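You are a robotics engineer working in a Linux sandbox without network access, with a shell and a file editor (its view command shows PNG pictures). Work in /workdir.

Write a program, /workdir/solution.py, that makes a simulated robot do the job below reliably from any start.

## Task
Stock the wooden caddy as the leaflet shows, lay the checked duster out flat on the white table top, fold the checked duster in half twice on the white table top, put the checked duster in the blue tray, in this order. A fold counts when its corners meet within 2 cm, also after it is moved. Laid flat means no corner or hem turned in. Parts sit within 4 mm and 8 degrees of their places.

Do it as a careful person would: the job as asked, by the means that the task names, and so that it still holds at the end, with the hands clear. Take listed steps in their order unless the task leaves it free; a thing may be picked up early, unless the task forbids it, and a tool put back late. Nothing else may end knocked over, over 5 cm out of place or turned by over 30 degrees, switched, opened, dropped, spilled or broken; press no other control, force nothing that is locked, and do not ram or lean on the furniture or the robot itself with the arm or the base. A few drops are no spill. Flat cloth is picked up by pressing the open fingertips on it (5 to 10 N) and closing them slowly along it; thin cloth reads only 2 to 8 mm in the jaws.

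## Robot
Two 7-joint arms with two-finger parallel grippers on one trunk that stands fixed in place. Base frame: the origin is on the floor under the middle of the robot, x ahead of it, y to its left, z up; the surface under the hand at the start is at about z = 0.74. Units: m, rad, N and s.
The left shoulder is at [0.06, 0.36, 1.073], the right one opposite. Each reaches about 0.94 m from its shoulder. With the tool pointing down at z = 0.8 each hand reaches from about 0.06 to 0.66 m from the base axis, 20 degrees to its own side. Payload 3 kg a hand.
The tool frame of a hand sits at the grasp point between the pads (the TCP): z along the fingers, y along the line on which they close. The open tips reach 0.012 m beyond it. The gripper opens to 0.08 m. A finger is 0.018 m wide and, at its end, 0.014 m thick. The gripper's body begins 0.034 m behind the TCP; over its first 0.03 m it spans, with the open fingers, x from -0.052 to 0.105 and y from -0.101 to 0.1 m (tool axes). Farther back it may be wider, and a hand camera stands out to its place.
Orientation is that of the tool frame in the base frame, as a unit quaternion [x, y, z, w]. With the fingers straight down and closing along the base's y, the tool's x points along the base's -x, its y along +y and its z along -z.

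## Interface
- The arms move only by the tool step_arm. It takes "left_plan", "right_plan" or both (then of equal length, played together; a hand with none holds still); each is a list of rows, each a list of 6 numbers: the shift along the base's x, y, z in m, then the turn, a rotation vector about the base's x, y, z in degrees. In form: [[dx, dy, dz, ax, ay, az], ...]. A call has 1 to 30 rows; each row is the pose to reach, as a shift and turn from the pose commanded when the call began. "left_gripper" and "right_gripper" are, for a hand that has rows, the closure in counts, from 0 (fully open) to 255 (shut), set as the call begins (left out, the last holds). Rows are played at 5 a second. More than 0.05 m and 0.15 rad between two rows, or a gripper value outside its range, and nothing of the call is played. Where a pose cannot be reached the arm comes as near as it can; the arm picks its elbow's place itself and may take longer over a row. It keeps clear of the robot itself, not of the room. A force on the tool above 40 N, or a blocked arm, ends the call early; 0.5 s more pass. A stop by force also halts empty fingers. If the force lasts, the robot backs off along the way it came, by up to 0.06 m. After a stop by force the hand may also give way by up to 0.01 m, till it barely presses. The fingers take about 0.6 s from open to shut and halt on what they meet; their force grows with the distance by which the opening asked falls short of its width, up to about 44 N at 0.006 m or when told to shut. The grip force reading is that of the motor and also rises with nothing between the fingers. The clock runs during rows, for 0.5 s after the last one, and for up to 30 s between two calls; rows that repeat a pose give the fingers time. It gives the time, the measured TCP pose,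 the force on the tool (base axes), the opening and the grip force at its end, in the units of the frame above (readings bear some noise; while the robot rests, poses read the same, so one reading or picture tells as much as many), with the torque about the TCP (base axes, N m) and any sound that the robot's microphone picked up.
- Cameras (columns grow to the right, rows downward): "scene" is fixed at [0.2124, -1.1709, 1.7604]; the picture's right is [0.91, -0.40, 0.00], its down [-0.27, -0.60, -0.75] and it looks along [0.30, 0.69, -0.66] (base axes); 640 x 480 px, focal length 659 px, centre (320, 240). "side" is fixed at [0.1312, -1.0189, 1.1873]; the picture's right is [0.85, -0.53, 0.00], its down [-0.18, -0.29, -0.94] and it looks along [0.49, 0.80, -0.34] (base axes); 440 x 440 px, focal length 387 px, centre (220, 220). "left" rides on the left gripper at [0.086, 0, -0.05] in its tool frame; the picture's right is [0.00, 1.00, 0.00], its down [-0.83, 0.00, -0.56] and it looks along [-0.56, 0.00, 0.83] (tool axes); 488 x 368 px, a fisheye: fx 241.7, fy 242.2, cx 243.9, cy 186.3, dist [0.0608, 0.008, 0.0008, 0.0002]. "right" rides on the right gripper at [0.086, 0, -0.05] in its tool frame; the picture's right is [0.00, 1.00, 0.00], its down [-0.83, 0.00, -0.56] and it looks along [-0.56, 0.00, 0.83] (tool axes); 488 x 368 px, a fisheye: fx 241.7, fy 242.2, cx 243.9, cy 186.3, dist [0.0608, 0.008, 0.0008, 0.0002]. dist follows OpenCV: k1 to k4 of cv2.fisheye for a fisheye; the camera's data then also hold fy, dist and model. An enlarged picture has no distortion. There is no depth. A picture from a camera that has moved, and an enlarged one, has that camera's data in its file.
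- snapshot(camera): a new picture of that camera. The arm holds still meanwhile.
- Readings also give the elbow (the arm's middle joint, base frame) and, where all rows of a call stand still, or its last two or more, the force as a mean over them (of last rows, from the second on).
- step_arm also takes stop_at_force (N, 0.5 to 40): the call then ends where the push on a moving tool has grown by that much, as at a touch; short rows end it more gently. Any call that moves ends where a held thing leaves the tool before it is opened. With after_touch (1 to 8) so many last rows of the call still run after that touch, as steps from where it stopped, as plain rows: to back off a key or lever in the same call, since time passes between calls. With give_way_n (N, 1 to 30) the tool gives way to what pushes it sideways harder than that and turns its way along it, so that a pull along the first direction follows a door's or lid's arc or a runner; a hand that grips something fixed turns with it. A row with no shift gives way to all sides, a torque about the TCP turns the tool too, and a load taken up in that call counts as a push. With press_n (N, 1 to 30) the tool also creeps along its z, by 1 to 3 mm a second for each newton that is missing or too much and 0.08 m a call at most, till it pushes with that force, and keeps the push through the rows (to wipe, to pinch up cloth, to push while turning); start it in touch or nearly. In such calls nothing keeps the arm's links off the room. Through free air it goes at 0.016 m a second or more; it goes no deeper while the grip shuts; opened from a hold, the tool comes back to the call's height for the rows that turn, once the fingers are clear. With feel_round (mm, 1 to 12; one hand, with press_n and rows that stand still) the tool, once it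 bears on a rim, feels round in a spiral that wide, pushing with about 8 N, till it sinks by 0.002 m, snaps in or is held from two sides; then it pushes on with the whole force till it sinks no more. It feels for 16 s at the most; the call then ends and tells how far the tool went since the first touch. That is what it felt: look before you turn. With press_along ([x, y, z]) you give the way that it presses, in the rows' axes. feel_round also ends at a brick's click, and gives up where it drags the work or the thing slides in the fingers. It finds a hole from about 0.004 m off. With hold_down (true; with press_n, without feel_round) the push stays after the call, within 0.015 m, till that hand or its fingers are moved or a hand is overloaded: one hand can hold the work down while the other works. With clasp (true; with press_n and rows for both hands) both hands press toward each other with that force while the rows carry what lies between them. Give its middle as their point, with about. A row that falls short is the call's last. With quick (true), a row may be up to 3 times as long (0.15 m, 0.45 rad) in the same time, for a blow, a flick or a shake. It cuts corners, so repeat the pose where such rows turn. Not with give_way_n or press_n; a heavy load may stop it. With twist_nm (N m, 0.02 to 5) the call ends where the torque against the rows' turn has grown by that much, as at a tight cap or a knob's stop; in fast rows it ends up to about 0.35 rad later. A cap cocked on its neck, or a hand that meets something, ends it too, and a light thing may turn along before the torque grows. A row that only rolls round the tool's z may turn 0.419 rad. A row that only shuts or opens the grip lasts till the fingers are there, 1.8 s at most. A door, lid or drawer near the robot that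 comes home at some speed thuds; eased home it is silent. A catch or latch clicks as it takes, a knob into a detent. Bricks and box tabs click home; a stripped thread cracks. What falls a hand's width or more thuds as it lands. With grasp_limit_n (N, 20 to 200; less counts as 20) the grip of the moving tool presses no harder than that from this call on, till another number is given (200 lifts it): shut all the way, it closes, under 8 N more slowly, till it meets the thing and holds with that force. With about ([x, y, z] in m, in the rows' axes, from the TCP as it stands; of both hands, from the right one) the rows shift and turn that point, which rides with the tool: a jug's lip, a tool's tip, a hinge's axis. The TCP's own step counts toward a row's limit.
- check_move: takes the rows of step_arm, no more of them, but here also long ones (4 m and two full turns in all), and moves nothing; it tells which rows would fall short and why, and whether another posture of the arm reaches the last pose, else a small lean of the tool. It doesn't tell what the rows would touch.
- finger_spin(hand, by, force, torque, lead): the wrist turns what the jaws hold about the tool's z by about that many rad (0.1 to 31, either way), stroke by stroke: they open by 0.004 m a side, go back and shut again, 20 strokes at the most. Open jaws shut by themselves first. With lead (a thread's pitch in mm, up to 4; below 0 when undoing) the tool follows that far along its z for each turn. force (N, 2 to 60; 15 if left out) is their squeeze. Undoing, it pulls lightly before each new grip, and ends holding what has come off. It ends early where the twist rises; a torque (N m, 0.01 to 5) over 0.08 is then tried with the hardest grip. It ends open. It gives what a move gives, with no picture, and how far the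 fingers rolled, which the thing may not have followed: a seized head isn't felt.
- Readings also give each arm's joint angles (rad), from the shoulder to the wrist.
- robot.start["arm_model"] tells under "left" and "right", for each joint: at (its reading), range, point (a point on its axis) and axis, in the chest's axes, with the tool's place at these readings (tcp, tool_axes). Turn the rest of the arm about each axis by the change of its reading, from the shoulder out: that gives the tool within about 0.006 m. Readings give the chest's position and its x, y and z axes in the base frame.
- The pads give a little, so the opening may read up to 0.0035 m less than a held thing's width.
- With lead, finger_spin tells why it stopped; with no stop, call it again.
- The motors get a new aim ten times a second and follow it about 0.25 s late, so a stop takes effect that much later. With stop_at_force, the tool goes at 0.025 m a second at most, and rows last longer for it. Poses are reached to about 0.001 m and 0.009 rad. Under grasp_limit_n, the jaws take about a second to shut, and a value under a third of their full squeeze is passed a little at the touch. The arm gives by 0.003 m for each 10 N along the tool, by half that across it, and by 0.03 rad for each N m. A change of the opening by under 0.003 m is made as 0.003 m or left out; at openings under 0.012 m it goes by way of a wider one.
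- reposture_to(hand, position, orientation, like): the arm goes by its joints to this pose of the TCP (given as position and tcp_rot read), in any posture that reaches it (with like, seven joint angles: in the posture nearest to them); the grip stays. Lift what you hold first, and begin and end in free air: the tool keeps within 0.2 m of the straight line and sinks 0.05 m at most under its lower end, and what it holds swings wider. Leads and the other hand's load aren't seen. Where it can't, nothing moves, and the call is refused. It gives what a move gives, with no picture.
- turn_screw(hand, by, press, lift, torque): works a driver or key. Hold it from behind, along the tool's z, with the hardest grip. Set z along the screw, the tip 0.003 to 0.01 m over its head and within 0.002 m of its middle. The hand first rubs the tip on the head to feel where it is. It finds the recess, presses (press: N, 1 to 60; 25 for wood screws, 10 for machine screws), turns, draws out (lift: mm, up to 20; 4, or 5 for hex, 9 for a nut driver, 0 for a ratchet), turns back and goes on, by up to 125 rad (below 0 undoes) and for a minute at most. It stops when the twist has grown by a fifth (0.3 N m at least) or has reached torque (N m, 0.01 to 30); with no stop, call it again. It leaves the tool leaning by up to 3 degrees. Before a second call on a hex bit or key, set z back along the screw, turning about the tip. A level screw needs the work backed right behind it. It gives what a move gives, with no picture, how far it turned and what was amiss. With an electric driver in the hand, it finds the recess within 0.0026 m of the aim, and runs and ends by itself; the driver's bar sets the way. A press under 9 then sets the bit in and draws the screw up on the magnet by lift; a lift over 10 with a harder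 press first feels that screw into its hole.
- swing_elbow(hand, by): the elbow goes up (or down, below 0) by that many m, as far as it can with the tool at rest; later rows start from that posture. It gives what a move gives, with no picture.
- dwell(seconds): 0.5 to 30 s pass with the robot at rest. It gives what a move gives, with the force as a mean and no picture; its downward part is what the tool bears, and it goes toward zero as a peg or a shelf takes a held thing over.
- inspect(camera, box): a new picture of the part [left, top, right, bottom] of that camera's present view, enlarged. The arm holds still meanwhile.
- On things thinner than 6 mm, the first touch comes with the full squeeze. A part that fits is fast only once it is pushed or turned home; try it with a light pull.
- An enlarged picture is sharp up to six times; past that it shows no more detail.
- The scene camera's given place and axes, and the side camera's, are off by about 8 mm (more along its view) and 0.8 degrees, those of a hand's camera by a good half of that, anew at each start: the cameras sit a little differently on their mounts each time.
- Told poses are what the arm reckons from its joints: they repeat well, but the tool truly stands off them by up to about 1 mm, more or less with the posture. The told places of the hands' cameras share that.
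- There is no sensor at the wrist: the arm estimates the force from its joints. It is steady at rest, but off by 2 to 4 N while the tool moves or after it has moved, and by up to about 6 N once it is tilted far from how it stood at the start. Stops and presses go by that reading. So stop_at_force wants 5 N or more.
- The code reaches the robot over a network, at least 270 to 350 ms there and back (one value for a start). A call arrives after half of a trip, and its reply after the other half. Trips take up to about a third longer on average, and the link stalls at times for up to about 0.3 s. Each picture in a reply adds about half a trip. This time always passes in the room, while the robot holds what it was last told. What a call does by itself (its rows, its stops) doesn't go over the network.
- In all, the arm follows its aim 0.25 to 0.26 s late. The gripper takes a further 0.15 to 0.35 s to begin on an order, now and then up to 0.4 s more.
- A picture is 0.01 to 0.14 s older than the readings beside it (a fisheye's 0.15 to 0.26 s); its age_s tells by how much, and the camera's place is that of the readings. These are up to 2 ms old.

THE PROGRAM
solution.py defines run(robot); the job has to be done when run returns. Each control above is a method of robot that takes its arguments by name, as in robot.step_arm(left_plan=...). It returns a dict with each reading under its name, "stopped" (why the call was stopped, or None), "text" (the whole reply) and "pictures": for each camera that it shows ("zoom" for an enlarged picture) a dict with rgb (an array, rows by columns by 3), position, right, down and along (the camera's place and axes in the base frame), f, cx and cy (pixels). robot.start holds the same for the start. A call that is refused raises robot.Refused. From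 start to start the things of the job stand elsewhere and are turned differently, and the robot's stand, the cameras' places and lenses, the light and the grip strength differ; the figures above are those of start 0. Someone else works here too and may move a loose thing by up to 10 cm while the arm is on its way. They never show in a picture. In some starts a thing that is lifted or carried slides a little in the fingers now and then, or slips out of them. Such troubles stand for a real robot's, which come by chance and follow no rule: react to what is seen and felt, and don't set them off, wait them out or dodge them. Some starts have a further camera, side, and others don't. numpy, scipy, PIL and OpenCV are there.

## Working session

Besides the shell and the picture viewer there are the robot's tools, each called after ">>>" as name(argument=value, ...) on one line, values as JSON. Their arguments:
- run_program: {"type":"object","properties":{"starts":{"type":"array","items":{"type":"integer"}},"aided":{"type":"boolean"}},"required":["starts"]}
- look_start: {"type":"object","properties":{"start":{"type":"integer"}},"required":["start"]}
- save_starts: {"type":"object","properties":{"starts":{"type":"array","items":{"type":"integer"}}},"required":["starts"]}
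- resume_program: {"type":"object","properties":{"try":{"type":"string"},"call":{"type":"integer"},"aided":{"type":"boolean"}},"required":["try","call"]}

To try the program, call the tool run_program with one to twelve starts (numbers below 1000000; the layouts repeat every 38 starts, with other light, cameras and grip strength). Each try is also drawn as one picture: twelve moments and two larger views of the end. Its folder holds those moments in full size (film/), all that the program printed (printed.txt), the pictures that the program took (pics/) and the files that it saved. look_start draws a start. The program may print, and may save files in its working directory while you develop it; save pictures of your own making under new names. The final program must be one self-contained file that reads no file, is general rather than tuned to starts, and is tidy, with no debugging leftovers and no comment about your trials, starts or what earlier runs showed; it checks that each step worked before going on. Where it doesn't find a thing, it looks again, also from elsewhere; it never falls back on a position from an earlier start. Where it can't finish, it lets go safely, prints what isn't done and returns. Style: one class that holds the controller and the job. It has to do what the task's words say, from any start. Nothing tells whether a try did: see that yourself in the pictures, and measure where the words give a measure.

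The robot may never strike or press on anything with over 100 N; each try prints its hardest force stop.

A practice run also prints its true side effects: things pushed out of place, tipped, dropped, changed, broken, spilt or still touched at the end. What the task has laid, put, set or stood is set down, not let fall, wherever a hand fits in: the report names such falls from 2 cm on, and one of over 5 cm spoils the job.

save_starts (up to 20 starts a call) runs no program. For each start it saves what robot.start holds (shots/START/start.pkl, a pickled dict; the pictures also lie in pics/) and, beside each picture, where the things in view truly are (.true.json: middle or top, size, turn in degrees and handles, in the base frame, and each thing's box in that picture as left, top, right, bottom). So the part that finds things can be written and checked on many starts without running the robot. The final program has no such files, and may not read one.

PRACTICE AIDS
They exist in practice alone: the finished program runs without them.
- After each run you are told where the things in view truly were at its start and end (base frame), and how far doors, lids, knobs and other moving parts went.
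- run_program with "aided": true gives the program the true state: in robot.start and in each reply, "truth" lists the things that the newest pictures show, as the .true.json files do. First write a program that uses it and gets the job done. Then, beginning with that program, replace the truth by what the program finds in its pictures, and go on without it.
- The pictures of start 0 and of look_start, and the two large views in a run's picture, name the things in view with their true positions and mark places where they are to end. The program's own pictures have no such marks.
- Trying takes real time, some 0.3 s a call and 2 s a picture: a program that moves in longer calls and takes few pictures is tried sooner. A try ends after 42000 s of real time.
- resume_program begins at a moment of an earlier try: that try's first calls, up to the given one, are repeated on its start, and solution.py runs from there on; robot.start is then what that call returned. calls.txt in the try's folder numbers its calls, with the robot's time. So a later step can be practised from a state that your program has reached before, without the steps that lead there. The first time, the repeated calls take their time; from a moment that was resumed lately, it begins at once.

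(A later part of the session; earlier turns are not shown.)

```bash
cd /workdir && cat src/h_cloth.py src/i_flat.py
```

```text
    # ------------------------------------------------------------ handling cloth

    def free_room(self, points, overhang=0.0):
        """How far points lie from the things on the table and from its edge, which they may pass by overhang."""
        raster = level_grid(self.table, 0.85, 0.005, TABLE_Z)[..., :2]
        things = [block(self.tray, TRAY_HALF, TABLE_Z), *self.obstacles()]
        room = np.min([(TABLE_HALF + overhang - np.abs(to_local(self.table, raster))).min(-1),
                       *(side_gap(thing, raster) for thing in things)], 0)
        cells = np.moveaxis((points - raster[0, 0]) / 0.005, -1, 0)[::-1]
        return ndimage.map_coordinates(room, cells, order=1, cval=-1)

    def work_spot(self, left=0.0, clear=0.42):
        """The middle of the room for the duster: before the robot or to the left of that, but clear of the caddy."""
        along = min(to_local(self.table, [0.55, left])[1], to_local(self.table, self.caddy)[1] - clear)
        return to_base(self.table, [-0.18, along])

    def reaching(self, hand, position, yaw, lean):
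        """A tool pose that leans toward yaw by lean, tilted outward or inward as far as the arm needs."""
        shoulder = self.arms[hand]["points"][0]
        for tilt in np.arange(0.0, 0.9, 0.06) * np.sign(length(position[:2] - shoulder[:2]) - 0.45):
            pose = tool_pose(position, yaw, lean * heading(yaw) + tilt * unit(position[:2] - shoulder[:2]))
            hub, fingers = transform(pose, [0, 0, -0.207]) - shoulder, pose[:3, 2]
            if 0.23 < length(hub - 0.088 * unit(hub - fingers * (hub @ fingers))) < 0.695:
                break
        return pose

    def plan_pinches(self, tracks, opening, leaning=np.inf, pressed=(0,)):
        """Plan for hands to come down on the first place of their tracks, follow them and rise from the last.

        A track's rows are x, y, yaw and z; the jaws close across the yaw. A hand may lean in the first rows.
        In the pressed rows its fingertips are level, and its arm is stretched far enough to press gently.
        """
        choices = {}
        for hand, track in tracks.items():
            if pressed and length(track[0, :2] - self.arms[hand]["points"][0, :2]) < PRESS_REACH:
                return None
            choices[hand] = []
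            for flip, lean in grid([0.0, np.pi], [0.0, 0.2, -0.2, 0.4, -0.4, 0.6]):
                path = [self.reaching(hand, row[[0, 1, 3]], row[2] + flip, lean * (k < leaning)) for k, row in enumerate(track)]
                path = [shifted(pose, 0.035 * abs(pose[2, 1])) for pose in path]
                for k in pressed:
                    path[k] = tool_pose(track[k, [0, 1, 3]], track[k, 2] + flip, lean * heading(track[k, 2] + flip))
                choices[hand].append((2 * abs(lean) + 20 * abs(path[0][2, 1]),
                                      [shifted(path[0], HOVER), *path, shifted(path[-1], HOVER)]))
        return self.plan(choices, opening, 0.005)

    def follow(self, plan, first, last, step, **options):
        """Take the hands through a stretch of their planned paths."""
        return self.move({hand: way["path"][first:last] for hand, way in plan.items()}, step, **options)

    def nudge(self, shifts, step=0.01, **options):
        """Shift hands, each by its own level vector and, if a third number is given, upward."""
        return self.move({hand: [shifted(self.aim[hand], sum(shift[2:]), shift)] for hand, shift in shifts.items()},
                         step, **options)

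    def bear_down(self, hands):
        """Feel gently for the cloth and press the fingertips on it. Returns whether all hands found it.

        Fingers that slide on the bare table jam, so those that meet it keep just off it.
        """
        bare = []
        for hand in hands:
            self.nudge({hand: (0, 0, -0.012)}, 0.0015, stop_at_force=5)
            *slopes, height = np.abs(self.pose(hand)[2])
            bare += [hand] * int(height - np.dot(slopes, [0.009, self.opening(hand) / 2, 0.012]) < TABLE_Z + 0.0007)
        for _ in range(2):
            self.nudge({hand: (0, 0, 0.0008 if hand in bare else GIVE * (self.readings[hand + "_contact_force"][2] - PRESS))
                        for hand in hands}, settle=2)
        if bare: print("Trouble bare", bare)
        return not bare

    def ease_off(self, hands):
        """Take the push off the fingertips."""
        self.nudge(dict.fromkeys(hands, (0, 0, 0.009)), 0.02, settle=2)
        self.aim.update({hand: self.pose(hand) for hand in hands})

    def slide(self, plan, opening):
        """Press the fingertips on the duster and slide it slowly as planned, or as far as it goes easily. Gives its turn."""
        self.come_down(plan, opening)
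        if self.bear_down(plan):
            if self.move({hand: [shifted(pose, self.aim[hand][2, 3] - pose[2, 3]) for pose in way["path"][2:-1]]
                       for hand, way in plan.items()}, 0.005, stop_at_force=10): print("Trouble slide stopped")
        self.ease_off(plan)
        self.withdraw(plan)
        return next(turn_between(way["path"][1], self.aim[hand])[2] for hand, way in plan.items())

    def come_down(self, plan, opening):
        """Bring the open fingers down to the first place of a plan."""
        self.take_up(plan)
        self.move({hand: [way["path"][0], *(shifted(way["path"][1], up) for up in (0.014, 0.005, 0.0))]
                   for hand, way in plan.items()}, 0.025, opening=opening)

    def pinch(self, plan, opening):
        """Pinch up cloth where a plan comes down."""
        self.come_down(plan, opening)
        self.bear_down(plan)
        if self.set_jaws(plan, 0.0, grasp_limit_n=200, stop_at_force=30):
            self.set_jaws(plan, 0.0)
        self.ease_off(plan)
        self.check_hold(plan)

    def check_hold(self, hands):
        """Make sure that hands have cloth in their jaws."""
        if min(map(self.opening, hands)) < THINNEST:
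            raise RuntimeError("it is not in the fingers")

    def withdraw(self, hands):
        """Raise hands off the cloth, and a little apart if they are two."""
        middle = np.mean([self.aim[hand][:2, 3] for hand in hands], 0)
        self.move({hand: [shifted(self.aim[hand], 0.7 * HOVER),
                          shifted(self.aim[hand], HOVER, 0.025 * unit(self.aim[hand][:2, 3] - middle))] for hand in hands}, 0.025, exact=False)

    def let_go(self, hands, opening):
        """Open the jaws and rise."""
        self.set_jaws(hands, opening)
        self.move({hand: [shifted(self.aim[hand], HOVER)] for hand in hands}, 0.025, exact=False)

    def put_down(self):
        """After a mishap, bring what the hands still hold well over the table, lower it and let go."""
        hands = [hand for hand in HANDS if self.opening(hand) < 0.02 or self.aim[hand][2, 3] < CARRY_Z]
        if any(THINNEST < self.opening(hand) < 0.02 for hand in hands):
            spots = np.array([self.aim[hand][:3, 3] for hand in hands])
            inward = max(0.2 - TABLE_HALF[0] - to_local(self.table, spots)[:, 0].max(), 0) * heading(self.table[2])
            low = PINCH_Z + 0.03 if self.free_room(spots[:, :2] + inward, 0.2).min() > 0.1 else CARRY_Z
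            sink = max(spots[:, 2].min() - low, -0.01)
            with suppress(RuntimeError):
                self.move({hand: [shifted(self.aim[hand], 0.01), *(shifted(self.aim[hand], up, inward) for up in (0.01, -sink))]
                           for hand in hands}, 0.025)
        for hand in hands:
            with suppress(RuntimeError):
                self.let_go([hand], TIP_SPAN)

    def lay_track(self, hold, end, hang, kind, heights):
        """Rows of x, y, yaw and z along which cloth is lifted at hold and drawn out flat to end.

        Either its tail is set on the table, or all of it is lowered before the table and drawn "in" over the edge.
        heights tell how far it rises straight up, how high it is drawn along and how high that ends.
        """
        rise, low, last = heights
        if kind == "in":
            edge = to_local(self.table, end)[0] + TABLE_HALF[0]
            slope = [(edge + 0.05, hang + 0.015), (edge + 0.05, low + 0.02), (edge, low), (0.05, low)]
        else:
            slope = [(hang + DRAG, hang + 0.015), (0.6 * hang + 0.7 * DRAG, 0.7 * hang), (0.13, 0.11), (0.06, 0.05)]
        aloft = hold + (to_base(end, [-slope[0][0], 0.0, end[2]]) - hold) * [[0.0] * 3, [0.25, 0.25, 0.6], [0.6, 0.6, 1.0]]
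        return np.array([*([*place, PINCH_Z + up + 0.015] for place, up in zip(aloft, (rise, (rise + 2 * hang) / 3, hang))),
                         *([*to_base(end, [-back, 0.0, end[2]]), PINCH_Z + up] for back, up in (*slope, (0.005, low), (0.0, last)))])

    def lay_ends(self, grip, hang, width, kind, goal):
        """The places to which a grip may draw cloth, and how ill each suits for room, reach and its goal.

        It is drawn "in" over the table's edge, "out" till its leading hem has passed the edge, or just "on" the table.
        """
        depth, spares, yaws = {"in": (hang + EDGE_GAP, np.arange(-0.03, 0.14, 0.01), [0]),
                               "out": (-0.015, np.zeros(1), [180]),
                               "on": (0.04, np.arange(0.0, 0.5, 0.02), range(-180, 180, 10))}[kind]
        ends = self.on_table(depth + spares - TABLE_HALF[0], np.arange(-0.6, 0.6, 0.02), np.radians(yaws))
        cloth = grid(np.linspace(-hang - DRAG - 0.1 * (kind == "out"), 0.03, 8), np.linspace(-0.5, 0.5, 7) * width)
        room = self.free_room(to_base(ends[:, None], cloth), kind != "on").reshape(-1, 8, 7)
        costs = 2 * np.exp(-room[:, 1:].min((1, 2)) / 0.025) + 3 * length(to_base(ends, [-0.45 * hang, 0.0]) - goal)
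        spares = to_local(self.table, ends)[:, 0] + TABLE_HALF[0] - depth
        costs += np.exp(-room.min((1, 2)) / 0.03) * (kind != "in") + np.maximum(5 * spares, -15 * spares) * (kind != "on")
        for (hand, pinch), (back, least, most) in itertools.product(grip.items(), (
                (0.0, 0.25, 0.815), (hang - INSET, 0.42, 0.9), (hang + DRAG, 0.25, 0.9))):
            arm = to_base(ends, pinch[:2] - [back, 0]) - self.arms[hand]["points"][0, :2]
            costs += 30 * ((length(arm) - 0.7).clip(0) ** 2 + (least - length(arm)).clip(0) + (length(arm) > most))
            if len(grip) == 2:
                askew = wrap(ends[:, 2] + bearing(pinch[:2]) - bearing(arm))
                costs += 100 * (0.12 + 0.2 * back - SIDE[hand] * 2 * length(pinch[:2]) * askew).clip(0) ** 2
        return ends, costs

    def plan_lay(self, grips, hang, width, opening, heights, goal=None):
        """Plan to lift cloth and draw it out flat where there is most room. Gives the cost, the plan and its end.

        grips are the (hold, grip, kinds) to choose from: the hold (x, y, yaw, z) faces the way the cloth is to be
        drawn, the grip gives each hand's pinch (x, y, yaw) in its frame, and kinds tells what each kind of lay costs.
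        """
        options = []
        for hold, grip, kinds in grips:
            start = self.plan_pinches(tracks_of(grip, hold[None]), opening)
            for kind in kinds if start else ():
                ends, costs = self.lay_ends(grip, hang, width, kind, self.work_spot() if goal is None else goal)
                facing = bearing(grip["left"][:2]) - np.pi / 2 if len(grip) == 2 else -hold[2]
                turns = wrap(ends[:, 2] + facing) - wrap(hold[2] + facing)
                costs += kinds[kind] + 0.15 * np.abs(turns) + self.cost_of(start)
                for _ in range(6 if kind == "on" else 3):
                    best = costs.argmin()
                    end = np.r_[ends[best, :2], hold[2] + turns[best]]
                    tracks = tracks_of(grip, np.vstack([hold, self.lay_track(hold[:3], end, hang, kind, heights)]))
                    options += [(costs[best], end, tracks, np.inf, kind), (costs[best] + 2, end, tracks, 3, kind)]
                    costs[length(ends[:, :2] - ends[best, :2]) + 0.15 * np.abs(turns - turns[best]) < 0.055] = np.inf
        for cost, end, tracks, leaning, kind in sorted(options, key=lambda option: option[0])[:20]:
            plan = cost < 25 and self.plan_pinches(tracks, opening, leaning)
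            if plan:
                print("  lay", round(cost, 2), *tracks, end, kind, leaning, round(self.cost_of(plan), 1))
                return cost, plan, end
        raise RuntimeError("the hands cannot lay it out")

    # ------------------------------------------------------------ laying the duster flat

    def trail(self, tips, span):
        """Lift the duster by one tip (or, at need, its middle), so that it untwists, and trail it out on the table."""
        places = [(to_base(tip[:3], [-0.04, 0.0, tip[2]]), 0.7 * rank) for rank, tip in enumerate(tips[:3])]
        grips = [(np.array([*place, PINCH_Z + 0.01]), {hand: np.zeros(3)}, {"on": cost})
                 for place, cost in (*places, ([*self.duster, np.pi / 2], 8.0)) for hand in HANDS]
        _, plan, end = self.plan_lay(grips, LONGEST_HANG, 0.14, span, (LONGEST_HANG, 0.05, 0.02))
        print("  act tr")
        self.pinch(plan, span)
        self.follow(plan, 2, 6, 0.03, settle=6)
        self.follow(plan, 6, -1, 0.025)
        self.duster = to_base(end, [-0.2, 0.0])
        self.let_go(plan, TIP_SPAN)

    def plan_spread(self, hold, span):
        """Plan to lay the duster out from a hold. A whole hem is let go beyond the edge, where it cannot turn in."""
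        grips = []
        for way, back in itertools.product((1, -1), (False, True)):
            place, grip = self.ridge_grip(*hold.spots[::way])
            if back:
                place[2], grip = wrap(place[2] + np.pi), {hand: -pinch for hand, pinch in grip.items()}
            grips.append((place, grip, {"out": 0.0, "in": 5.0, "on": 7.0} if hold.opened else {"in": 0.0, "on": 2.0}))
        width = max(length(hold.spots[0] - hold.spots[1]) + 2 * INSET, 2 * DUSTER_HALF[1])
        return self.plan_lay(grips, hold.hang, width, span, (0.08, 0.04, 0.012))

    def pull_taut(self, plan, station, end):
        """Draw the hands apart till the cloth between them is taut, and widen the rest of their plan to match."""
        across = unit(self.aim["left"][:2, 3] - self.aim["right"][:2, 3])
        shifts = {}
        for hand in HANDS:
            arm = self.aim[hand][:2, 3] - self.arms[hand]["points"][0, :2]
            shifts[hand] = 0.06 * SIDE[hand] * across
            shifts[hand] *= length(arm + shifts[hand]) < max(0.72, length(arm) + 0.005)
        if self.nudge(shifts, 0.005, stop_at_force=5):
            self.nudge({hand: -0.006 * SIDE[hand] * across for hand in HANDS})
        self.check_hold(HANDS)
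        print("  taut %.3f" % length(self.aim["left"][:2, 3] - self.aim["right"][:2, 3]))
        balls, choices = self.gripper_balls(TIP_SPAN), []
        for aside in np.arange(-0.08, 0.09, 0.02):
            paths = {hand: [shifted(pose, 0.0, (self.aim[hand] - way["path"][station])[:2, 3] + aside * leftward(heading(end[2])))
                            for pose in way["path"]] for hand, way in plan.items()}
            centres = np.array([transform(pose, balls[:, :3]) for path in paths.values() for pose in path[station:]])
            choices.append((min((gap(self.obstacles(), centres) - balls[:, 3]).min(), 0.01) - 0.01 * abs(aside), paths))
        for hand, path in max(choices, key=lambda choice: choice[0])[1].items():
            plan[hand]["path"] = path

    def spread(self, hold, plan, end, span):
        """Lift the duster with both hands as planned, pull it taut between them and draw it out on the table."""
        print("  act %s%.1f" % ("W" if hold.opened else "H", hold.merit), end)
        self.pinch(plan, span)
        self.follow(plan, 2, 6, 0.03, settle=2)
        self.pull_taut(plan, 5, end)
        self.note_hang()
        self.follow(plan, 6, -3, 0.02)
        self.follow(plan, -3, -1, 0.01)
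        self.duster = to_base(end, [-hold.hang / 2, 0.0])
        self.let_go(plan, TIP_SPAN)

    def plan_slide(self, outline):
        """If the duster hangs open over the table's edge, a plan to press on its far corners and slide it in."""
        depths, widths = (to_local(self.table, outline) + [TABLE_HALF[0], 0.0]).T
        across = widths[depths > 0.6 * depths.max()]
        if depths.min() > 0.006 or depths.max() < 0.13 or np.ptp(across) < 0.29:
            return None
        for back in (0.06, 0.04, 0.1, 0.14):
            tracks, full = {}, 2 * DUSTER_HALF[int(np.ptp(across) > 0.36)]
            for hand, side in SIDE.items():
                along = (across.min() + across.max()) / 2 + side * max(np.ptp(across) / 2 - 0.05, 0.115)
                depth = depths[np.abs(widths - along) < 0.01].max()
                shift = np.clip(full + EDGE_GAP - depth, 0.02, 0.13)
                rows = np.array([[0.0, 0.0, 0.0], [shift, 0.003 * side, 0.0]]) + [depth - back - TABLE_HALF[0], along, self.table[2]]
                tracks[hand] = np.c_[to_base(self.table, rows), [PINCH_Z + 0.008] * 2]
            inset = min(length(outline - track[0, :2]).min() for track in tracks.values())
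            plan = inset > 0.025 and self.plan_pinches(tracks, SLIDE_SPAN, pressed=(0, 1))
            if plan and self.free_room(outline + shift * heading(self.table[2]), 1).min() > 0.005:
                return plan
        return None

    def open_up(self, outline, marks, held, misses, chance):
        """Lift the duster and lay it down more open. What hung free the last time is better than the spots held.

        chance tells how much of the choice is left to the dice. After misses the jaws open wider, a little aside.
        """
        def doubt(spots):
            return sum(length(spots - spot).min() < 0.07 for spot in held) ** 2 + chance * self.dice.random()

        best, most, span = None, 0.3, RETRY_SPANS[misses % len(RETRY_SPANS)]
        aside = self.dice.uniform(-0.006, 0.006, (2, 2)) * min(misses, 2)
        holds = [hold._replace(merit=hold.merit - 0.16 * (doubt(hold.spots) - chance / 2), spots=hold.spots + aside)
                 for hold in holds_of(self.duster_view, outline, marks, self.table) if not self.folded]
        print("  holds", *["%.2f%s" % (hold.merit, "W" * int(hold.opened)) for hold in holds])
        for hold in sorted(holds, key=lambda hold: -hold.merit):
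            if hold.merit > most + 0.1:
                with suppress(RuntimeError):
                    cost, *how = self.plan_spread(hold, span)
                    if hold.merit - 0.08 * cost > most:
                        best, most = (hold, *how), hold.merit - 0.08 * cost
        if best is not None:
            self.spread(*best, span)
        else:
            tips = sorted(tips_of(outline), key=lambda tip: tip[3] + doubt(tip[:2]) - 10 * length(tip[:2] - self.duster))
            self.trail(tips, FULL_OPEN if self.folded else span)
        self.folded = False

    def lay_flat(self):
        """Open the duster up till it lies flat."""
        held, misses = [], 0
        for attempt in range(self.rounds):
            outline = self.see_duster()
            marks, inward = hem_marks(self.duster_view, outline), misses < 2 and self.plan_slide(outline)
            if not inward and lies_flat(outline, marks, 0.0005 * max(attempt - 8, 0)):
                print("  flat True")
                return
            try:
                if inward:
                    print("  act sl")
                    self.slide(inward, SLIDE_SPAN)
                else:
                    self.open_up(outline, marks, held, misses, 2 * misses + 0.3 * attempt)
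                held, misses = [pose[:2, 3] for pose in self.aim.values() if pose[2, 3] < CARRY_Z + HOVER and not inward], 0
            except RuntimeError as trouble:
                print(f"Trouble in laying the duster out: {trouble}")
                self.put_down()
                misses += 1
        raise RuntimeError("it would not lie flat")
```

```bash
cd /workdir && cat src/j_fold.py dev/hook.py
```

```text
    # ------------------------------------------------------------ folding

    @staticmethod
    def ridge_grip(left, right):
        """The hold and the grip of two hands that pinch up one ridge at two spots."""
        ahead = unit(leftward(right - left))
        return (np.array([*(left + right) / 2, bearing(ahead), PINCH_Z + 0.007]),
                {hand: np.array([0.0, SIDE[hand] * length(left - right) / 2, np.pi / 2]) for hand in HANDS})

    def see_edge(self, outline):
        """Correct the table's place by where the last view of the duster shows its near edge."""
        widths = to_local(self.table, self.duster)[1] + np.arange(-0.3, 0.3, 0.005)
        points = at_height(grid([-TABLE_HALF[0]], widths), 0.0)
        points = points[length(to_base(self.table, points[:, :2])[:, None] - outline).min(1) > 0.015]
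        pose, share = fit_edges(self.duster_view, np.stack([points, points + [0, 0.001, 0]], 1),
                                upright(at_height(self.table, TABLE_Z), self.table[2]), [0.01, 0, 0, 0, 0, 0.01], (9, 5, 3))
        print("  edge", to_local(self.table, pose[:2, 3])[0], bearing(pose[:2, 0]) - self.table[2], share)
        if share > 0.5:
            self.table = np.array([*pose[:2, 3], bearing(pose[:2, 0])])

    def see_sheet(self, half, facing=0.0, slack=0.015):
        """The duster's corners, anticlockwise from the far left one as one faces a yaw.

        It must be a neat sheet of these half sides, give or take slack.
        """
        outline = self.see_duster()
        self.see_edge(outline)
        corners = corners_of(outline, half)
        excess = length(corners - np.roll(corners, -1, 0)) - np.tile(2 * half, 2)
        print("  excess", excess * 1000)
        if np.abs(excess - 0.003).max() > slack:
            raise RuntimeError("its corners are not where they belong")
        return np.roll(corners, 2 * ((corners[0] - corners[1]) @ heading(facing) < 0), 0)

    def plan_shove(self, start, goal, half):
        """Plan to press on a sheet and slide it from one place to another, on a bow that keeps it off other things.

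        One hand turns the folded duster; a larger sheet takes both.
        """
        turn, (along, across) = wrap(goal[2] - start[2]), np.maximum(half - 0.05, 0.085)
        shares = np.linspace(0, 1, 2 + int(abs(turn) / 0.2))[:, None]
        bows = grid([0.0, -0.06, -0.12], [0.0, -0.06, 0.06, -0.12, 0.12, -0.2], [0.0])[:, None]
        ways = (start + shares * [*(goal - start)[:2], turn]
                + to_base([0, 0, self.table[2]], bows + [half[1], 0, 0]) * np.sqrt(shares - shares ** 2))
        room = self.free_room(to_base(ways[:, 1:, None], along_sides(rectangle(half))), 1).min((1, 2))
        pairs = [[(back * along, side * across, np.pi / 2) for side in (1, -1)] for back in (-1, -0.6, -0.3, 0) if abs(turn) < 0.4]
        pairs += [[(share * along, 0, 0), (-other * along, 0, 0)] for share, other in grid([1, 0.6], [1, 0.6])]
        grips = [dict(zip(HANDS, np.array(pair[::way]))) for pair in pairs for way in (1, -1)]
        if half.max() < DUSTER_HALF[1]:
            grips = [{hand: np.array([0, 0, yaw])} for yaw in (0.0, 0.7, -0.7) for hand in HANDS]
        options = []
        for (rank, grip), (places, cost) in itertools.product(enumerate(grips), zip(ways, length(bows[:, 0]) - 8 * room.clip(None, 0.03))):
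            tracks = tracks_of(grip, np.c_[places, np.full(len(places), PINCH_Z + 0.009)])
            stretch = max(length(track[:, :2] - self.arms[hand]["points"][0, :2]).max() for hand, track in tracks.items())
            if len(grip) == 1 or (tracks["left"] - tracks["right"])[:, 1].mean() > 0:
                options.append((0.1 * rank + cost + 4 * max(stretch - 0.79, 0), tracks))
        plans = (self.plan_pinches(tracks, FULL_OPEN, pressed=range(len(shares)))
                 for _, tracks in sorted(options, key=lambda option: option[0]))
        return next(filter(None, plans), None)

    def hook_places(self, corners):
        """The places on the table's edge at which the two hands take the near side of a sheet."""
        return self.on_table([-TABLE_HALF[0]], to_local(self.table, corners[1:3])[:, 1] + [-HOOK_INSET, HOOK_INSET], [0.0])

    def plan_hook(self, corners, tracks, draw=0.0, rise=0.0):
        """Plan to hook up the near side of a sheet, higher by rise if it is thick, draw it out and follow tracks."""
        choices = {hand: [] for hand in HANDS}
        for hand, place in zip(HANDS, self.hook_places(corners)):
            for yaw, lean in grid([-np.pi / 2, np.pi / 2], np.arange(-3, 4) * 0.2):
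                slant = HOOK_TILT * heading(place[2]) + lean * heading(place[2] + yaw)
                hook = [tool_pose(at_height(to_base(place, [depth, 0.0]), TABLE_Z + rise + up), place[2] + yaw, slant)
                        for depth, up in (*HOOK_TRACK, HOOK_TRACK[-1] - [draw, 0])]
                carry = [self.reaching(hand, row[[0, 1, 3]], row[2] + yaw, lean) for row in tracks[hand]]
                choices[hand].append((2 * abs(lean) + 4 * lean ** 2, hook + carry))
        return self.plan(choices, FULL_OPEN, 0.0, swings=(0.0, -0.5, 0.5, -1.0, 1.0, -1.4, 1.4))

    def plan_fold(self, corners, stagger=0.0):
        """Plan to hook up a sheet's near hem at the table's edge, carry it over and lay it on the far one.

        If the far hem is hard to reach, the hands first draw the sheet a way off the table.
        """
        along, aside = (to_local(self.table, corners[::3]) - to_local(self.table, corners[1:3])).mean(0)
        excess = length(corners[::3] - [self.arms[hand]["points"][0, :2] for hand in HANDS]).max() - FOLD_REACH
        for draw in dict.fromkeys(np.clip([excess, max(excess, 0.0) + 0.04, max(excess, 0.0) + 0.08, 1.0, 0.0], 0.0, 0.35 * along)):
            tracks = {}
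            for hand, place, far in zip(HANDS, self.hook_places(corners), corners[::3]):
                way = np.array([to_local(place, far)[0] - HOOK_DEPTH, aside + stagger])
                tracks[hand] = np.array([[*to_base(place, share * way + [more - draw, 0.0]), place[2], PINCH_Z + up] for share, more, up in (
                    (0, 0.04, 0.035), (0.5, 0.0, 0.5 * way[0] + 0.003), (1, -0.03, 0.04), (1, 0.0, 0.01), (1, 0.035, 0.011), (1, 0.035, HOVER))])
            plan = self.plan_hook(corners, tracks, draw)
            if plan:
                self.draw = draw
                return plan
        return None

    def fold_spot(self, half):
        """A place for a sheet of these half sides, its near hem just over the table's edge, at which the hands can fold it."""
        middle, spots = max(to_local(self.table, self.work_spot(clear=0.36))[1], -0.15), {}
        for place in self.on_table([half[0] - OVERHANG - TABLE_HALF[0]], middle + SIDESTEPS, [0.0]):
            corners = to_base(place, rectangle(half))
            plan = self.free_room(along_sides(corners), 1).min() > 0.02 and self.plan_fold(corners)
            if plan:
                spots[self.cost_of(plan)] = place
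                if min(spots) < 1.6:
                    break
        if not spots:
            raise RuntimeError("there is no place at which the hands can fold it")
        return spots[min(spots)]

    def line_up(self, half, goal, turn=0.0):
        """Slide the duster, a sheet of these half sides, till its near hem lies just over the table's edge. Gives its corners.

        turn tells about how far it has to be turned for that.
        """
        facing = goal[2] - turn
        for attempt in range(7):
            corners = self.see_sheet(half, facing)
            misses = to_local(goal, corners[1:3])[:, 0] + half[0]
            print("  overhangs", (OVERHANG - misses) * 1000)
            if np.abs(misses).max() < 0.002 + 0.0003 * attempt and length(corners.mean(0) - goal[:2]) < 0.015:
                return corners
            facing = bearing(leftward(corners[2] - corners[1]))
            start = to_base([*corners[1:3].mean(0), facing], [half[0], 0.0, facing])
            facing += self.slide(self.cheapest([self.plan_shove(start, goal, half)]), FULL_OPEN)
            self.duster = goal[:2]
        raise RuntimeError("it would not lie along the table's edge")

    def drift(self, corners, drawn):
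        """The pose by which a sheet's far end has strayed, as the hands see it, from where a level shift would take it."""
        place = np.array([*corners[::3].mean(0), self.table[2]])
        spots = at_height(grid(np.arange(-0.09, 0.035, 0.006), np.arange(-0.19, 0.19, 0.006)), TABLE_Z + 0.004)
        before = np.clip(redness(sample(self.duster_view, to_base(place, spots))), 0, 0.6)
        layers = [(view, np.where(self.on_fittings(view), np.float32("nan"), np.clip(redness(view["image"]), 0, 0.6)))
                  for view in map(self.look, HANDS)]

        def likeness(places, _):
            now = [sample(view, to_base(places[:, None], spots), layer) for view, layer in layers]
            return np.nansum((np.array(now) - 0.2) * (before - np.nanmean(before)), 0)

        place[:2] += drawn
        offsets = np.linspace(-0.04, 0.04, 11)
        found, marks = best_place(likeness, place + grid(offsets, offsets, np.linspace(-0.15, 0.15, 7)), 0.008, 0.0005, 0.16)
        print("  drift", to_local(place, found) * 1000, round(found[2] - place[2], 3), marks.mean() / np.nanvar(before))
        return upright(at_height(found, 0.0), found[2]) @ np.linalg.inv(upright(at_height(place, 0.0), place[2]))

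    def take_hem(self, half, goal, planner, thickness):
        """Line a sheet up at a goal, lift its near hem with the outer fingers and shut the jaws on at least that thickness.

        planner gives the plan for the sheet's corners. Returns both.
        """
        for farther in (0.0, 0.002, 0.004):
            corners = self.line_up(half, to_base(goal, [-farther, 0.0, goal[2]]), 0.7)
            plan = self.cheapest([planner(corners)])
            self.take_up(plan)
            self.note_fold("start", plan)
            self.follow(plan, 0, 2, 0.015, opening=FULL_OPEN)
            self.follow(plan, 2, 5, 0.004)
            for k, opening in enumerate(np.linspace(FULL_OPEN, 0.0, 5)[1:], 5):
                self.follow(plan, k, k + 1, 0.003, opening=opening, grasp_limit_n=200)
            self.note_fold("shut", plan)
            if min(map(self.opening, HANDS)) > thickness:
                return corners, plan
            print("Trouble hook missed")
            self.set_jaws(plan, 0.03)
            self.nudge(dict.fromkeys(plan, -0.035 * heading(self.table[2])), exact=False)
            self.withdraw(plan)
        raise RuntimeError("its hem could not be taken")

    def leave_hem(self, plan):
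        """Open the jaws and draw the lower fingers out from under a hem, as the end of a plan has it."""
        self.note_fold("over", plan)
        self.set_jaws(plan, 0.03)
        self.follow(plan, -2, -1, 0.01, exact=False)
        self.withdraw(plan)

    def fold(self, half, thickness, stagger=0.0):
        """Fold the duster, a sheet of these half sides and at least this thickness, across its length."""
        goal = self.fold_spot(half)
        corners, plan = self.take_hem(half, goal, lambda seen: self.plan_fold(seen, stagger), thickness)
        self.folded = True
        self.follow(plan, 9, 10, 0.01)
        self.note_fold("drawn", plan)
        self.follow(plan, 10, 12, 0.012)
        drift = self.drift(corners, (plan["left"]["path"][9] - plan["left"]["path"][8])[:2, 3])
        for way in plan.values():
            way["path"] = list(drift @ way["path"])
        self.note_fold("apex", plan)
        self.follow(plan, 11, -2, 0.012, exact=False)
        self.duster = np.mean([self.aim[hand][:2, 3] for hand in HANDS], 0) - 0.4 * half[0] * heading(goal[2])
        self.leave_hem(plan)

    def check_folds(self, slack):
        """The corners of the twice folded duster, whose outline and stripes must show that its layers lie square."""
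        corners = self.see_sheet(QUARTER_HALF, slack=0.0085 + slack)
        ends = 0.4 * (corners + np.roll(corners, 1, 0)) + 0.2 * corners.mean(0)
        print("  weave", [abs(stripes_along(self.duster_view, *ends[k::2])) for k in range(2)])
        if min(abs(stripes_along(self.duster_view, *ends[k::2])) for k in range(2)) < 0.8 - 40 * slack:
            raise RuntimeError("its layers lie askew")
        return corners

    # ------------------------------------------------------------ the tray

    def plan_drag(self, goal):
        """Plan to take the tray by one of its walls and draw it to a place."""
        start, self.tray = self.tray, None
        rows = np.array([[*place, TABLE_Z + TRAY_HEIGHT - 0.008]
                         for place in (start, (*goal[:2], start[2] + wrap(2 * (goal[2] - start[2])) / 2))])
        plans = [self.plan_pinches(tracks_of({hand: np.array([*heading(way) * (TRAY_HALF - 0.002), way + np.pi / 2])},
                                             rows), 0.04, pressed=())
                 for hand in HANDS for way in np.arange(0, 4, 1 + within(start, TRAY_HALF, self.duster)) * np.pi / 2]
        self.tray = start
        return self.cheapest(plans)

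    def see_tray(self):
        """Find the tray anew, from close by or, failing that, over the whole table."""
        view = self.look_at(self.tray, 0.36, slant=0.15)
        if not (view is not None and self.find_tray([view]) or self.find_tray(self.survey())):
            raise RuntimeError("the tray was not found")

    def drag_tray(self, goal):
        """Draw the tray over the table to a place, and see that it stands there."""
        for _ in range(4):
            if length(self.tray[:2] - goal[:2]) < 0.015 and abs(wrap(2 * (self.tray[2] - goal[2]))) < 0.2:
                return
            plan = self.plan_drag(goal)
            self.take_up(plan)
            self.move({hand: [way["path"][0], shifted(way["path"][1], 0.03)] for hand, way in plan.items()}, opening=0.04)
            if not self.follow(plan, 1, 2, 0.005, stop_at_force=8):
                self.set_jaws(plan, 0.0, grasp_limit_n=200)
                self.follow(plan, 2, 3, 0.02)
                self.tray = goal
            self.let_go(plan, 0.04)
            self.see_tray()
        raise RuntimeError("the tray would not go to its place")

    def plan_stow(self, corners, tray):
        """Plan to hook up the folded duster by its hems, carry it hanging and trail it out in a tray."""
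        places, yaw = self.hook_places(corners), self.table[2]
        start, end = places.mean(0), [*tray[:2], yaw + wrap(2 * (tray[2] - yaw)) / 2]
        rows = [[*to_base(place, [ahead, 0.0, place[2]]), PINCH_Z + up] for place, ahead, up in (
            (start, 0.03, 0.04), (start, 0.09, 0.12), (start, 0.11, 0.19), (end, 0.11, 0.19), (end, 0.11, 0.155),
            (end, 0.005, 0.048), (end, -0.045, 0.015), (end, -0.08, 0.016), (end, -0.08, HOVER))]
        grip = {hand: np.r_[to_local(start, place), 0.0] for hand, place in zip(HANDS, places)}
        now, self.tray = self.tray, tray
        plan = self.plan_hook(corners, tracks_of(grip, np.array(rows)), rise=0.003)
        self.tray = now
        return plan

    def stow_spots(self):
        """Places side by side for the folded duster and the tray, at which the hands can put the one in the other."""
        middle = to_local(self.table, self.work_spot(0.12, 0.28))[1]
        for along in middle + SIDESTEPS:
            place = self.on_table([QUARTER_HALF[0] - OVERHANG - 0.001 - TABLE_HALF[0]], [along], [0.0])[0]
            corners = to_base(place, rectangle(QUARTER_HALF))
            for tray in self.on_table([TRAY_HALF[0] + 0.01 - TABLE_HALF[0]], [along - 0.25], [0.0, -0.15]):
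                if min(side_gap(thing, along_sides(corners)).min() for thing in self.caddy_obstacles(None)) > 0.02 and self.plan_stow(corners, tray):
                    return place, tray
        raise RuntimeError("the hands cannot reach into the tray")

    def stow(self):
        """Turn the folded duster's hems to the table's edge, draw the tray up beside it and put it in."""
        goal, tray = self.stow_spots()
        self.line_up(QUARTER_HALF, goal, np.pi)
        self.drag_tray(tray)
        print("READY")
        _, plan = self.take_hem(QUARTER_HALF, goal, lambda seen: self.plan_stow(seen, self.tray), FOURFOLD)
        self.follow(plan, 10, 13, 0.012)
        self.note_fold("hang", plan)
        self.follow(plan, 13, 14, 0.02, settle=5)
        self.check_hold(plan)
        self.follow(plan, 14, -2, 0.012)
        self.duster = self.tray[:2]
        self.leave_hem(plan)
import sys, time, pickle, traceback
def setup(robot):
    sys.stdout=open('log.txt','w',buffering=1); np.set_printoptions(precision=4,suppress=True,linewidth=200)
    job=Job(robot); job.t0=time.time(); job.ncall=0; job.truth={}
    order=job.order
    def logged(control,**a):
        r=order(control,**a); job.ncall+=1
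        for t in r.get('truth') or []:
            o=job.truth.get(t['name']); job.truth[t['name']]=t
            if o and 'centre' in t and 'tape' not in t['name'] and length(np.subtract(o['centre'],t['centre']))>0.012 and max(o['centre'][2],t['centre'][2])<(0.8 if 'leaf' not in t['name'] else 2): print('  MOVED',t['name'],o['centre'],t['centre'],o.get('yaw'),t.get('yaw'),'tilt',t.get('tilt'))
        if r.get('truth'): job.truths=r['truth']
        H=[h for h in HANDS if h+'_plan' in a or a.get('hand')==h]
        print('#%d %.1f/%.0f'%(job.ncall,job.readings['t'],time.time()-job.t0),control[:4],a.get('camera',''),*[f"{h[0]} n{len(a.get(h+'_plan',[]))} p{job.readings[h+'_position']} f{job.readings[h+'_contact_force']} w{job.opening(h)}" for h in H],
              'dq %.2f'%np.abs(job.joints(a['hand'])-a['like']).max() if 'like' in a else '',*[k for k in a if k in('press_n','stop_at_force','feel_round')],r.get('stopped') or '')
        return r
    job.order=logged
    def note_held(view,held,step):
        c=transform(view['tool']@held,[0,0,step.shape.height/2]); T=[t for t in getattr(job,'truths',[]) if step.shape.name in t['name'] and step.colour in t['name']]
        if T:
            t=min(T,key=lambda t:length(t['centre']-c)); d=(t['centre']-c)@(view['tool']@held)[:3,:3]
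            if length(d)>0.003 or t['tilt']>3:
                print('  SLID',d*1000,t['tilt']); job.saved.setdefault('slid',[]).append((view,held,step[0],step[1][0],t))
    def note_trouble(step):
        job.order('snapshot',camera='scene')
        print('  TRUTH',[(t['centre'],t['tilt']) for t in getattr(job,'truths',[]) if step.shape.name in t['name'] and step.colour in t['name']])
    def note_stray(views,step,spot):
        T=[t for t in getattr(job,'truths',[]) if step.shape.name in t['name'] and step.colour in t['name']]
        print('  STRAY TRUTH',[(t['centre'],t['tilt']) for t in T]); job.nstray=getattr(job,'nstray',0)+1
        dump('stray%d'%job.nstray,dict(views=views,step=STOCK.index(step),spot=spot,truth=T,state=state(job),wide=getattr(job,'wide',None)))
    spots=job.stray_spots
    def stray_spots(views,colour): job.wide=views; return spots(views,colour)
    job.stray_spots=stray_spots
    def note_duster(views,outline):
        job.ndust=getattr(job,'ndust',0)+1; d=job.truth.get('checked duster')
        if d: D=np.array(d['own_corners']); print('  DUSTER',job.ndust,D[:,:2].tolist(),'adj',np.round(length(D-np.roll(D,-1,0))*1000),d['top_z'],d['lies_open'])
        dump('dust%02d'%job.ndust,dict(views=[{k:v for k,v in w.items() if k!='whole'} for w in views],outline=outline,truth=d,state=state(job),call=job.ncall))
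    def note_fold(tag,plan):
        if not job.truth or tag=='drawn': return
        for h in HANDS if tag in('shut','over') else ['right'] if tag=='drawn' else []: job.order('inspect',camera=h,box=[144,130,344,330])
        if tag=='end': return
        F=np.array([*to_base(job.table,[-TABLE_HALF[0],0]),job.table[2]]); D=TC(job); X=np.c_[to_local(F,D),D[:,2]-TABLE_Z]*1000
        if tag=='start': job.corder=np.lexsort((-X[:,1],X[:,0]>100)); job.cmid=X[:,1].mean()
        print('  P',tag,np.round(X[job.corder]-[0,job.cmid,0]).astype(int).tolist(),*['%s %s w%.1f'%(h[0],np.round(np.r_[to_local(F,job.pose(h)[:3,3]),job.pose(h)[2,3]-PINCH_Z]*1000-[0,job.cmid,0]),job.opening(h)*1000) for h in HANDS],'draw %d'%(1000*job.draw))
    job.note_fold=note_fold; job.span,job.press=0.07,10; job.rounds=10
    job.note_duster=note_duster; job.note_hang=job.note_action=lambda:None
    job.note_stray=note_stray; job.note_held=note_held; job.note_trouble=note_trouble
    return job
def pack(x):
    if isinstance(x,dict): return {k:(v.astype(np.float16) if k in('image','whole') else pack(v)) for k,v in x.items()}
    if isinstance(x,(list,tuple)): return [pack(v) for v in x]
    return x
def dump(name,x): pickle.dump(pack(x),open(name+'.pkl','wb'))
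def state(j):
    d={k:getattr(j,k,None) for k in ('table','tray','leaflet','caddy','heap','duster','home','mount','gains','rest','arms')}
    d['loose']=[(p.colour,p.shape.name,p.spot,p.axis) for p in j.loose]; d['seated']=[STOCK.index(p) for p in j.seated]; return d
def restore(j,d):
    SH={s.name:s for s in (SPOOL,POT,ROLL)}
    for k,v in d.items(): setattr(j,k,v)
    j.loose=[Part(c,SH[n],np.array(s),np.array(a)) for c,n,s,a in d['loose']]; j.seated=[STOCK[i] for i in d['seated']]
def resume(robot):
    import base64
    st=robot.start
    if 'left_position' not in st: st=dict(st,**robot.dwell(seconds=0.5))
    S=pickle.loads(base64.b64decode(STATES)); key=min(S,key=lambda k:np.abs(np.r_[st['left_position'],st['right_position']]-k).sum())
    Job.arm_model=lambda s,h:S[key]['arms'][h]
    class R:
        start=st
        def __getattr__(s,k): return getattr(robot,k)
    job=setup(R()); restore(job,S[key]); return job
def duster(job,cam='scene'):
    job.order('snapshot',camera=cam); d=job.truth['checked duster']; print('   duster',d['own_corners'],d['top_z'],d['lies_open']); return np.array(d['own_corners'])
def spread(C): return length(C[:,None]-C).max()
def layers(job,yaw,tag):
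    job.order('snapshot',camera='scene'); d=job.truth['checked duster']; D=np.array(d['own_corners']); R=np.c_[to_local([*D.mean(0)[:2],yaw],D),D[:,2]-D[:,2].mean()]
    print('  L',tag,np.round(R*1000).astype(int).tolist(),'adj',np.round(length(D-np.roll(D,-1,0))*1000),'max %.0f'%(1000*spread(D)),d['top_z'],d['lies_open']); return D
def watch(job,zoom=None):
    order=job.order
    def watched(control,**a):
        r=order(control,**a)
        if control=='step_arm':
            l,q=job.pose('left')[:3,3],job.pose('right')[:3,3]
            if zoom:
                for h in HANDS: order('inspect',camera=h,box=zoom)
            else: order('snapshot',camera='scene')
            d=job.truth['checked duster']; D=np.array(d['own_corners'])
            print('  W%d'%job.ncall,np.round(np.c_[to_local([*(l+q)[:2]/2,bearing(-leftward((l-q)[:2]))],D),D[:,2]-l[2]]*1000).astype(int).tolist(),d['top_z'],'z%.3f'%l[2],[job.opening(h) for h in HANDS])
        return r
    job.order=watched
def shot(job,size=0.25,cams=('scene',)):
    c=np.mean([job.pose(h)[:3,3] for h in HANDS if job.pose(h)[2,3]<1.0 or job.opening(h)<0.02] or [at_height(job.duster,0.8)],0)-[0,0,0.05]
    for cam in cams:
        if cam not in job.saved: job.saved[cam]=job.look(cam)
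        v=job.saved[cam]; half=size*v['focal'][0]/length(c-v['frame'][:3,3])
        Job.order(job,'inspect',camera=cam,box=np.round(np.clip(project(v,c)+[[-half],[half]],0,v['image'].shape[1::-1])).astype(int).ravel().tolist())
def film(job,size=0.22,cams=('scene',)):
    order=job.order
    def filmed(control,**a):
        r=order(control,**a)
        if control=='step_arm': shot(job,size,cams)
        return r
    job.order=filmed
def TC(job): return np.array(job.truth['checked duster']['own_corners'])
def ACW(job):
    D=TC(job)[:,:2]; return D if leftward(D[1]-D[0])@(D[2]-D[1])>0 else D[::-1]
def close(job,p,yaw,h=0.2,slant=0.8,r=0.1):
    v=job.look_at(np.array(p[:2]),h,slant=slant,yaw=yaw)
    if v is not None: job.enlarge(v,at_height(p[:2],TABLE_Z),r)
```

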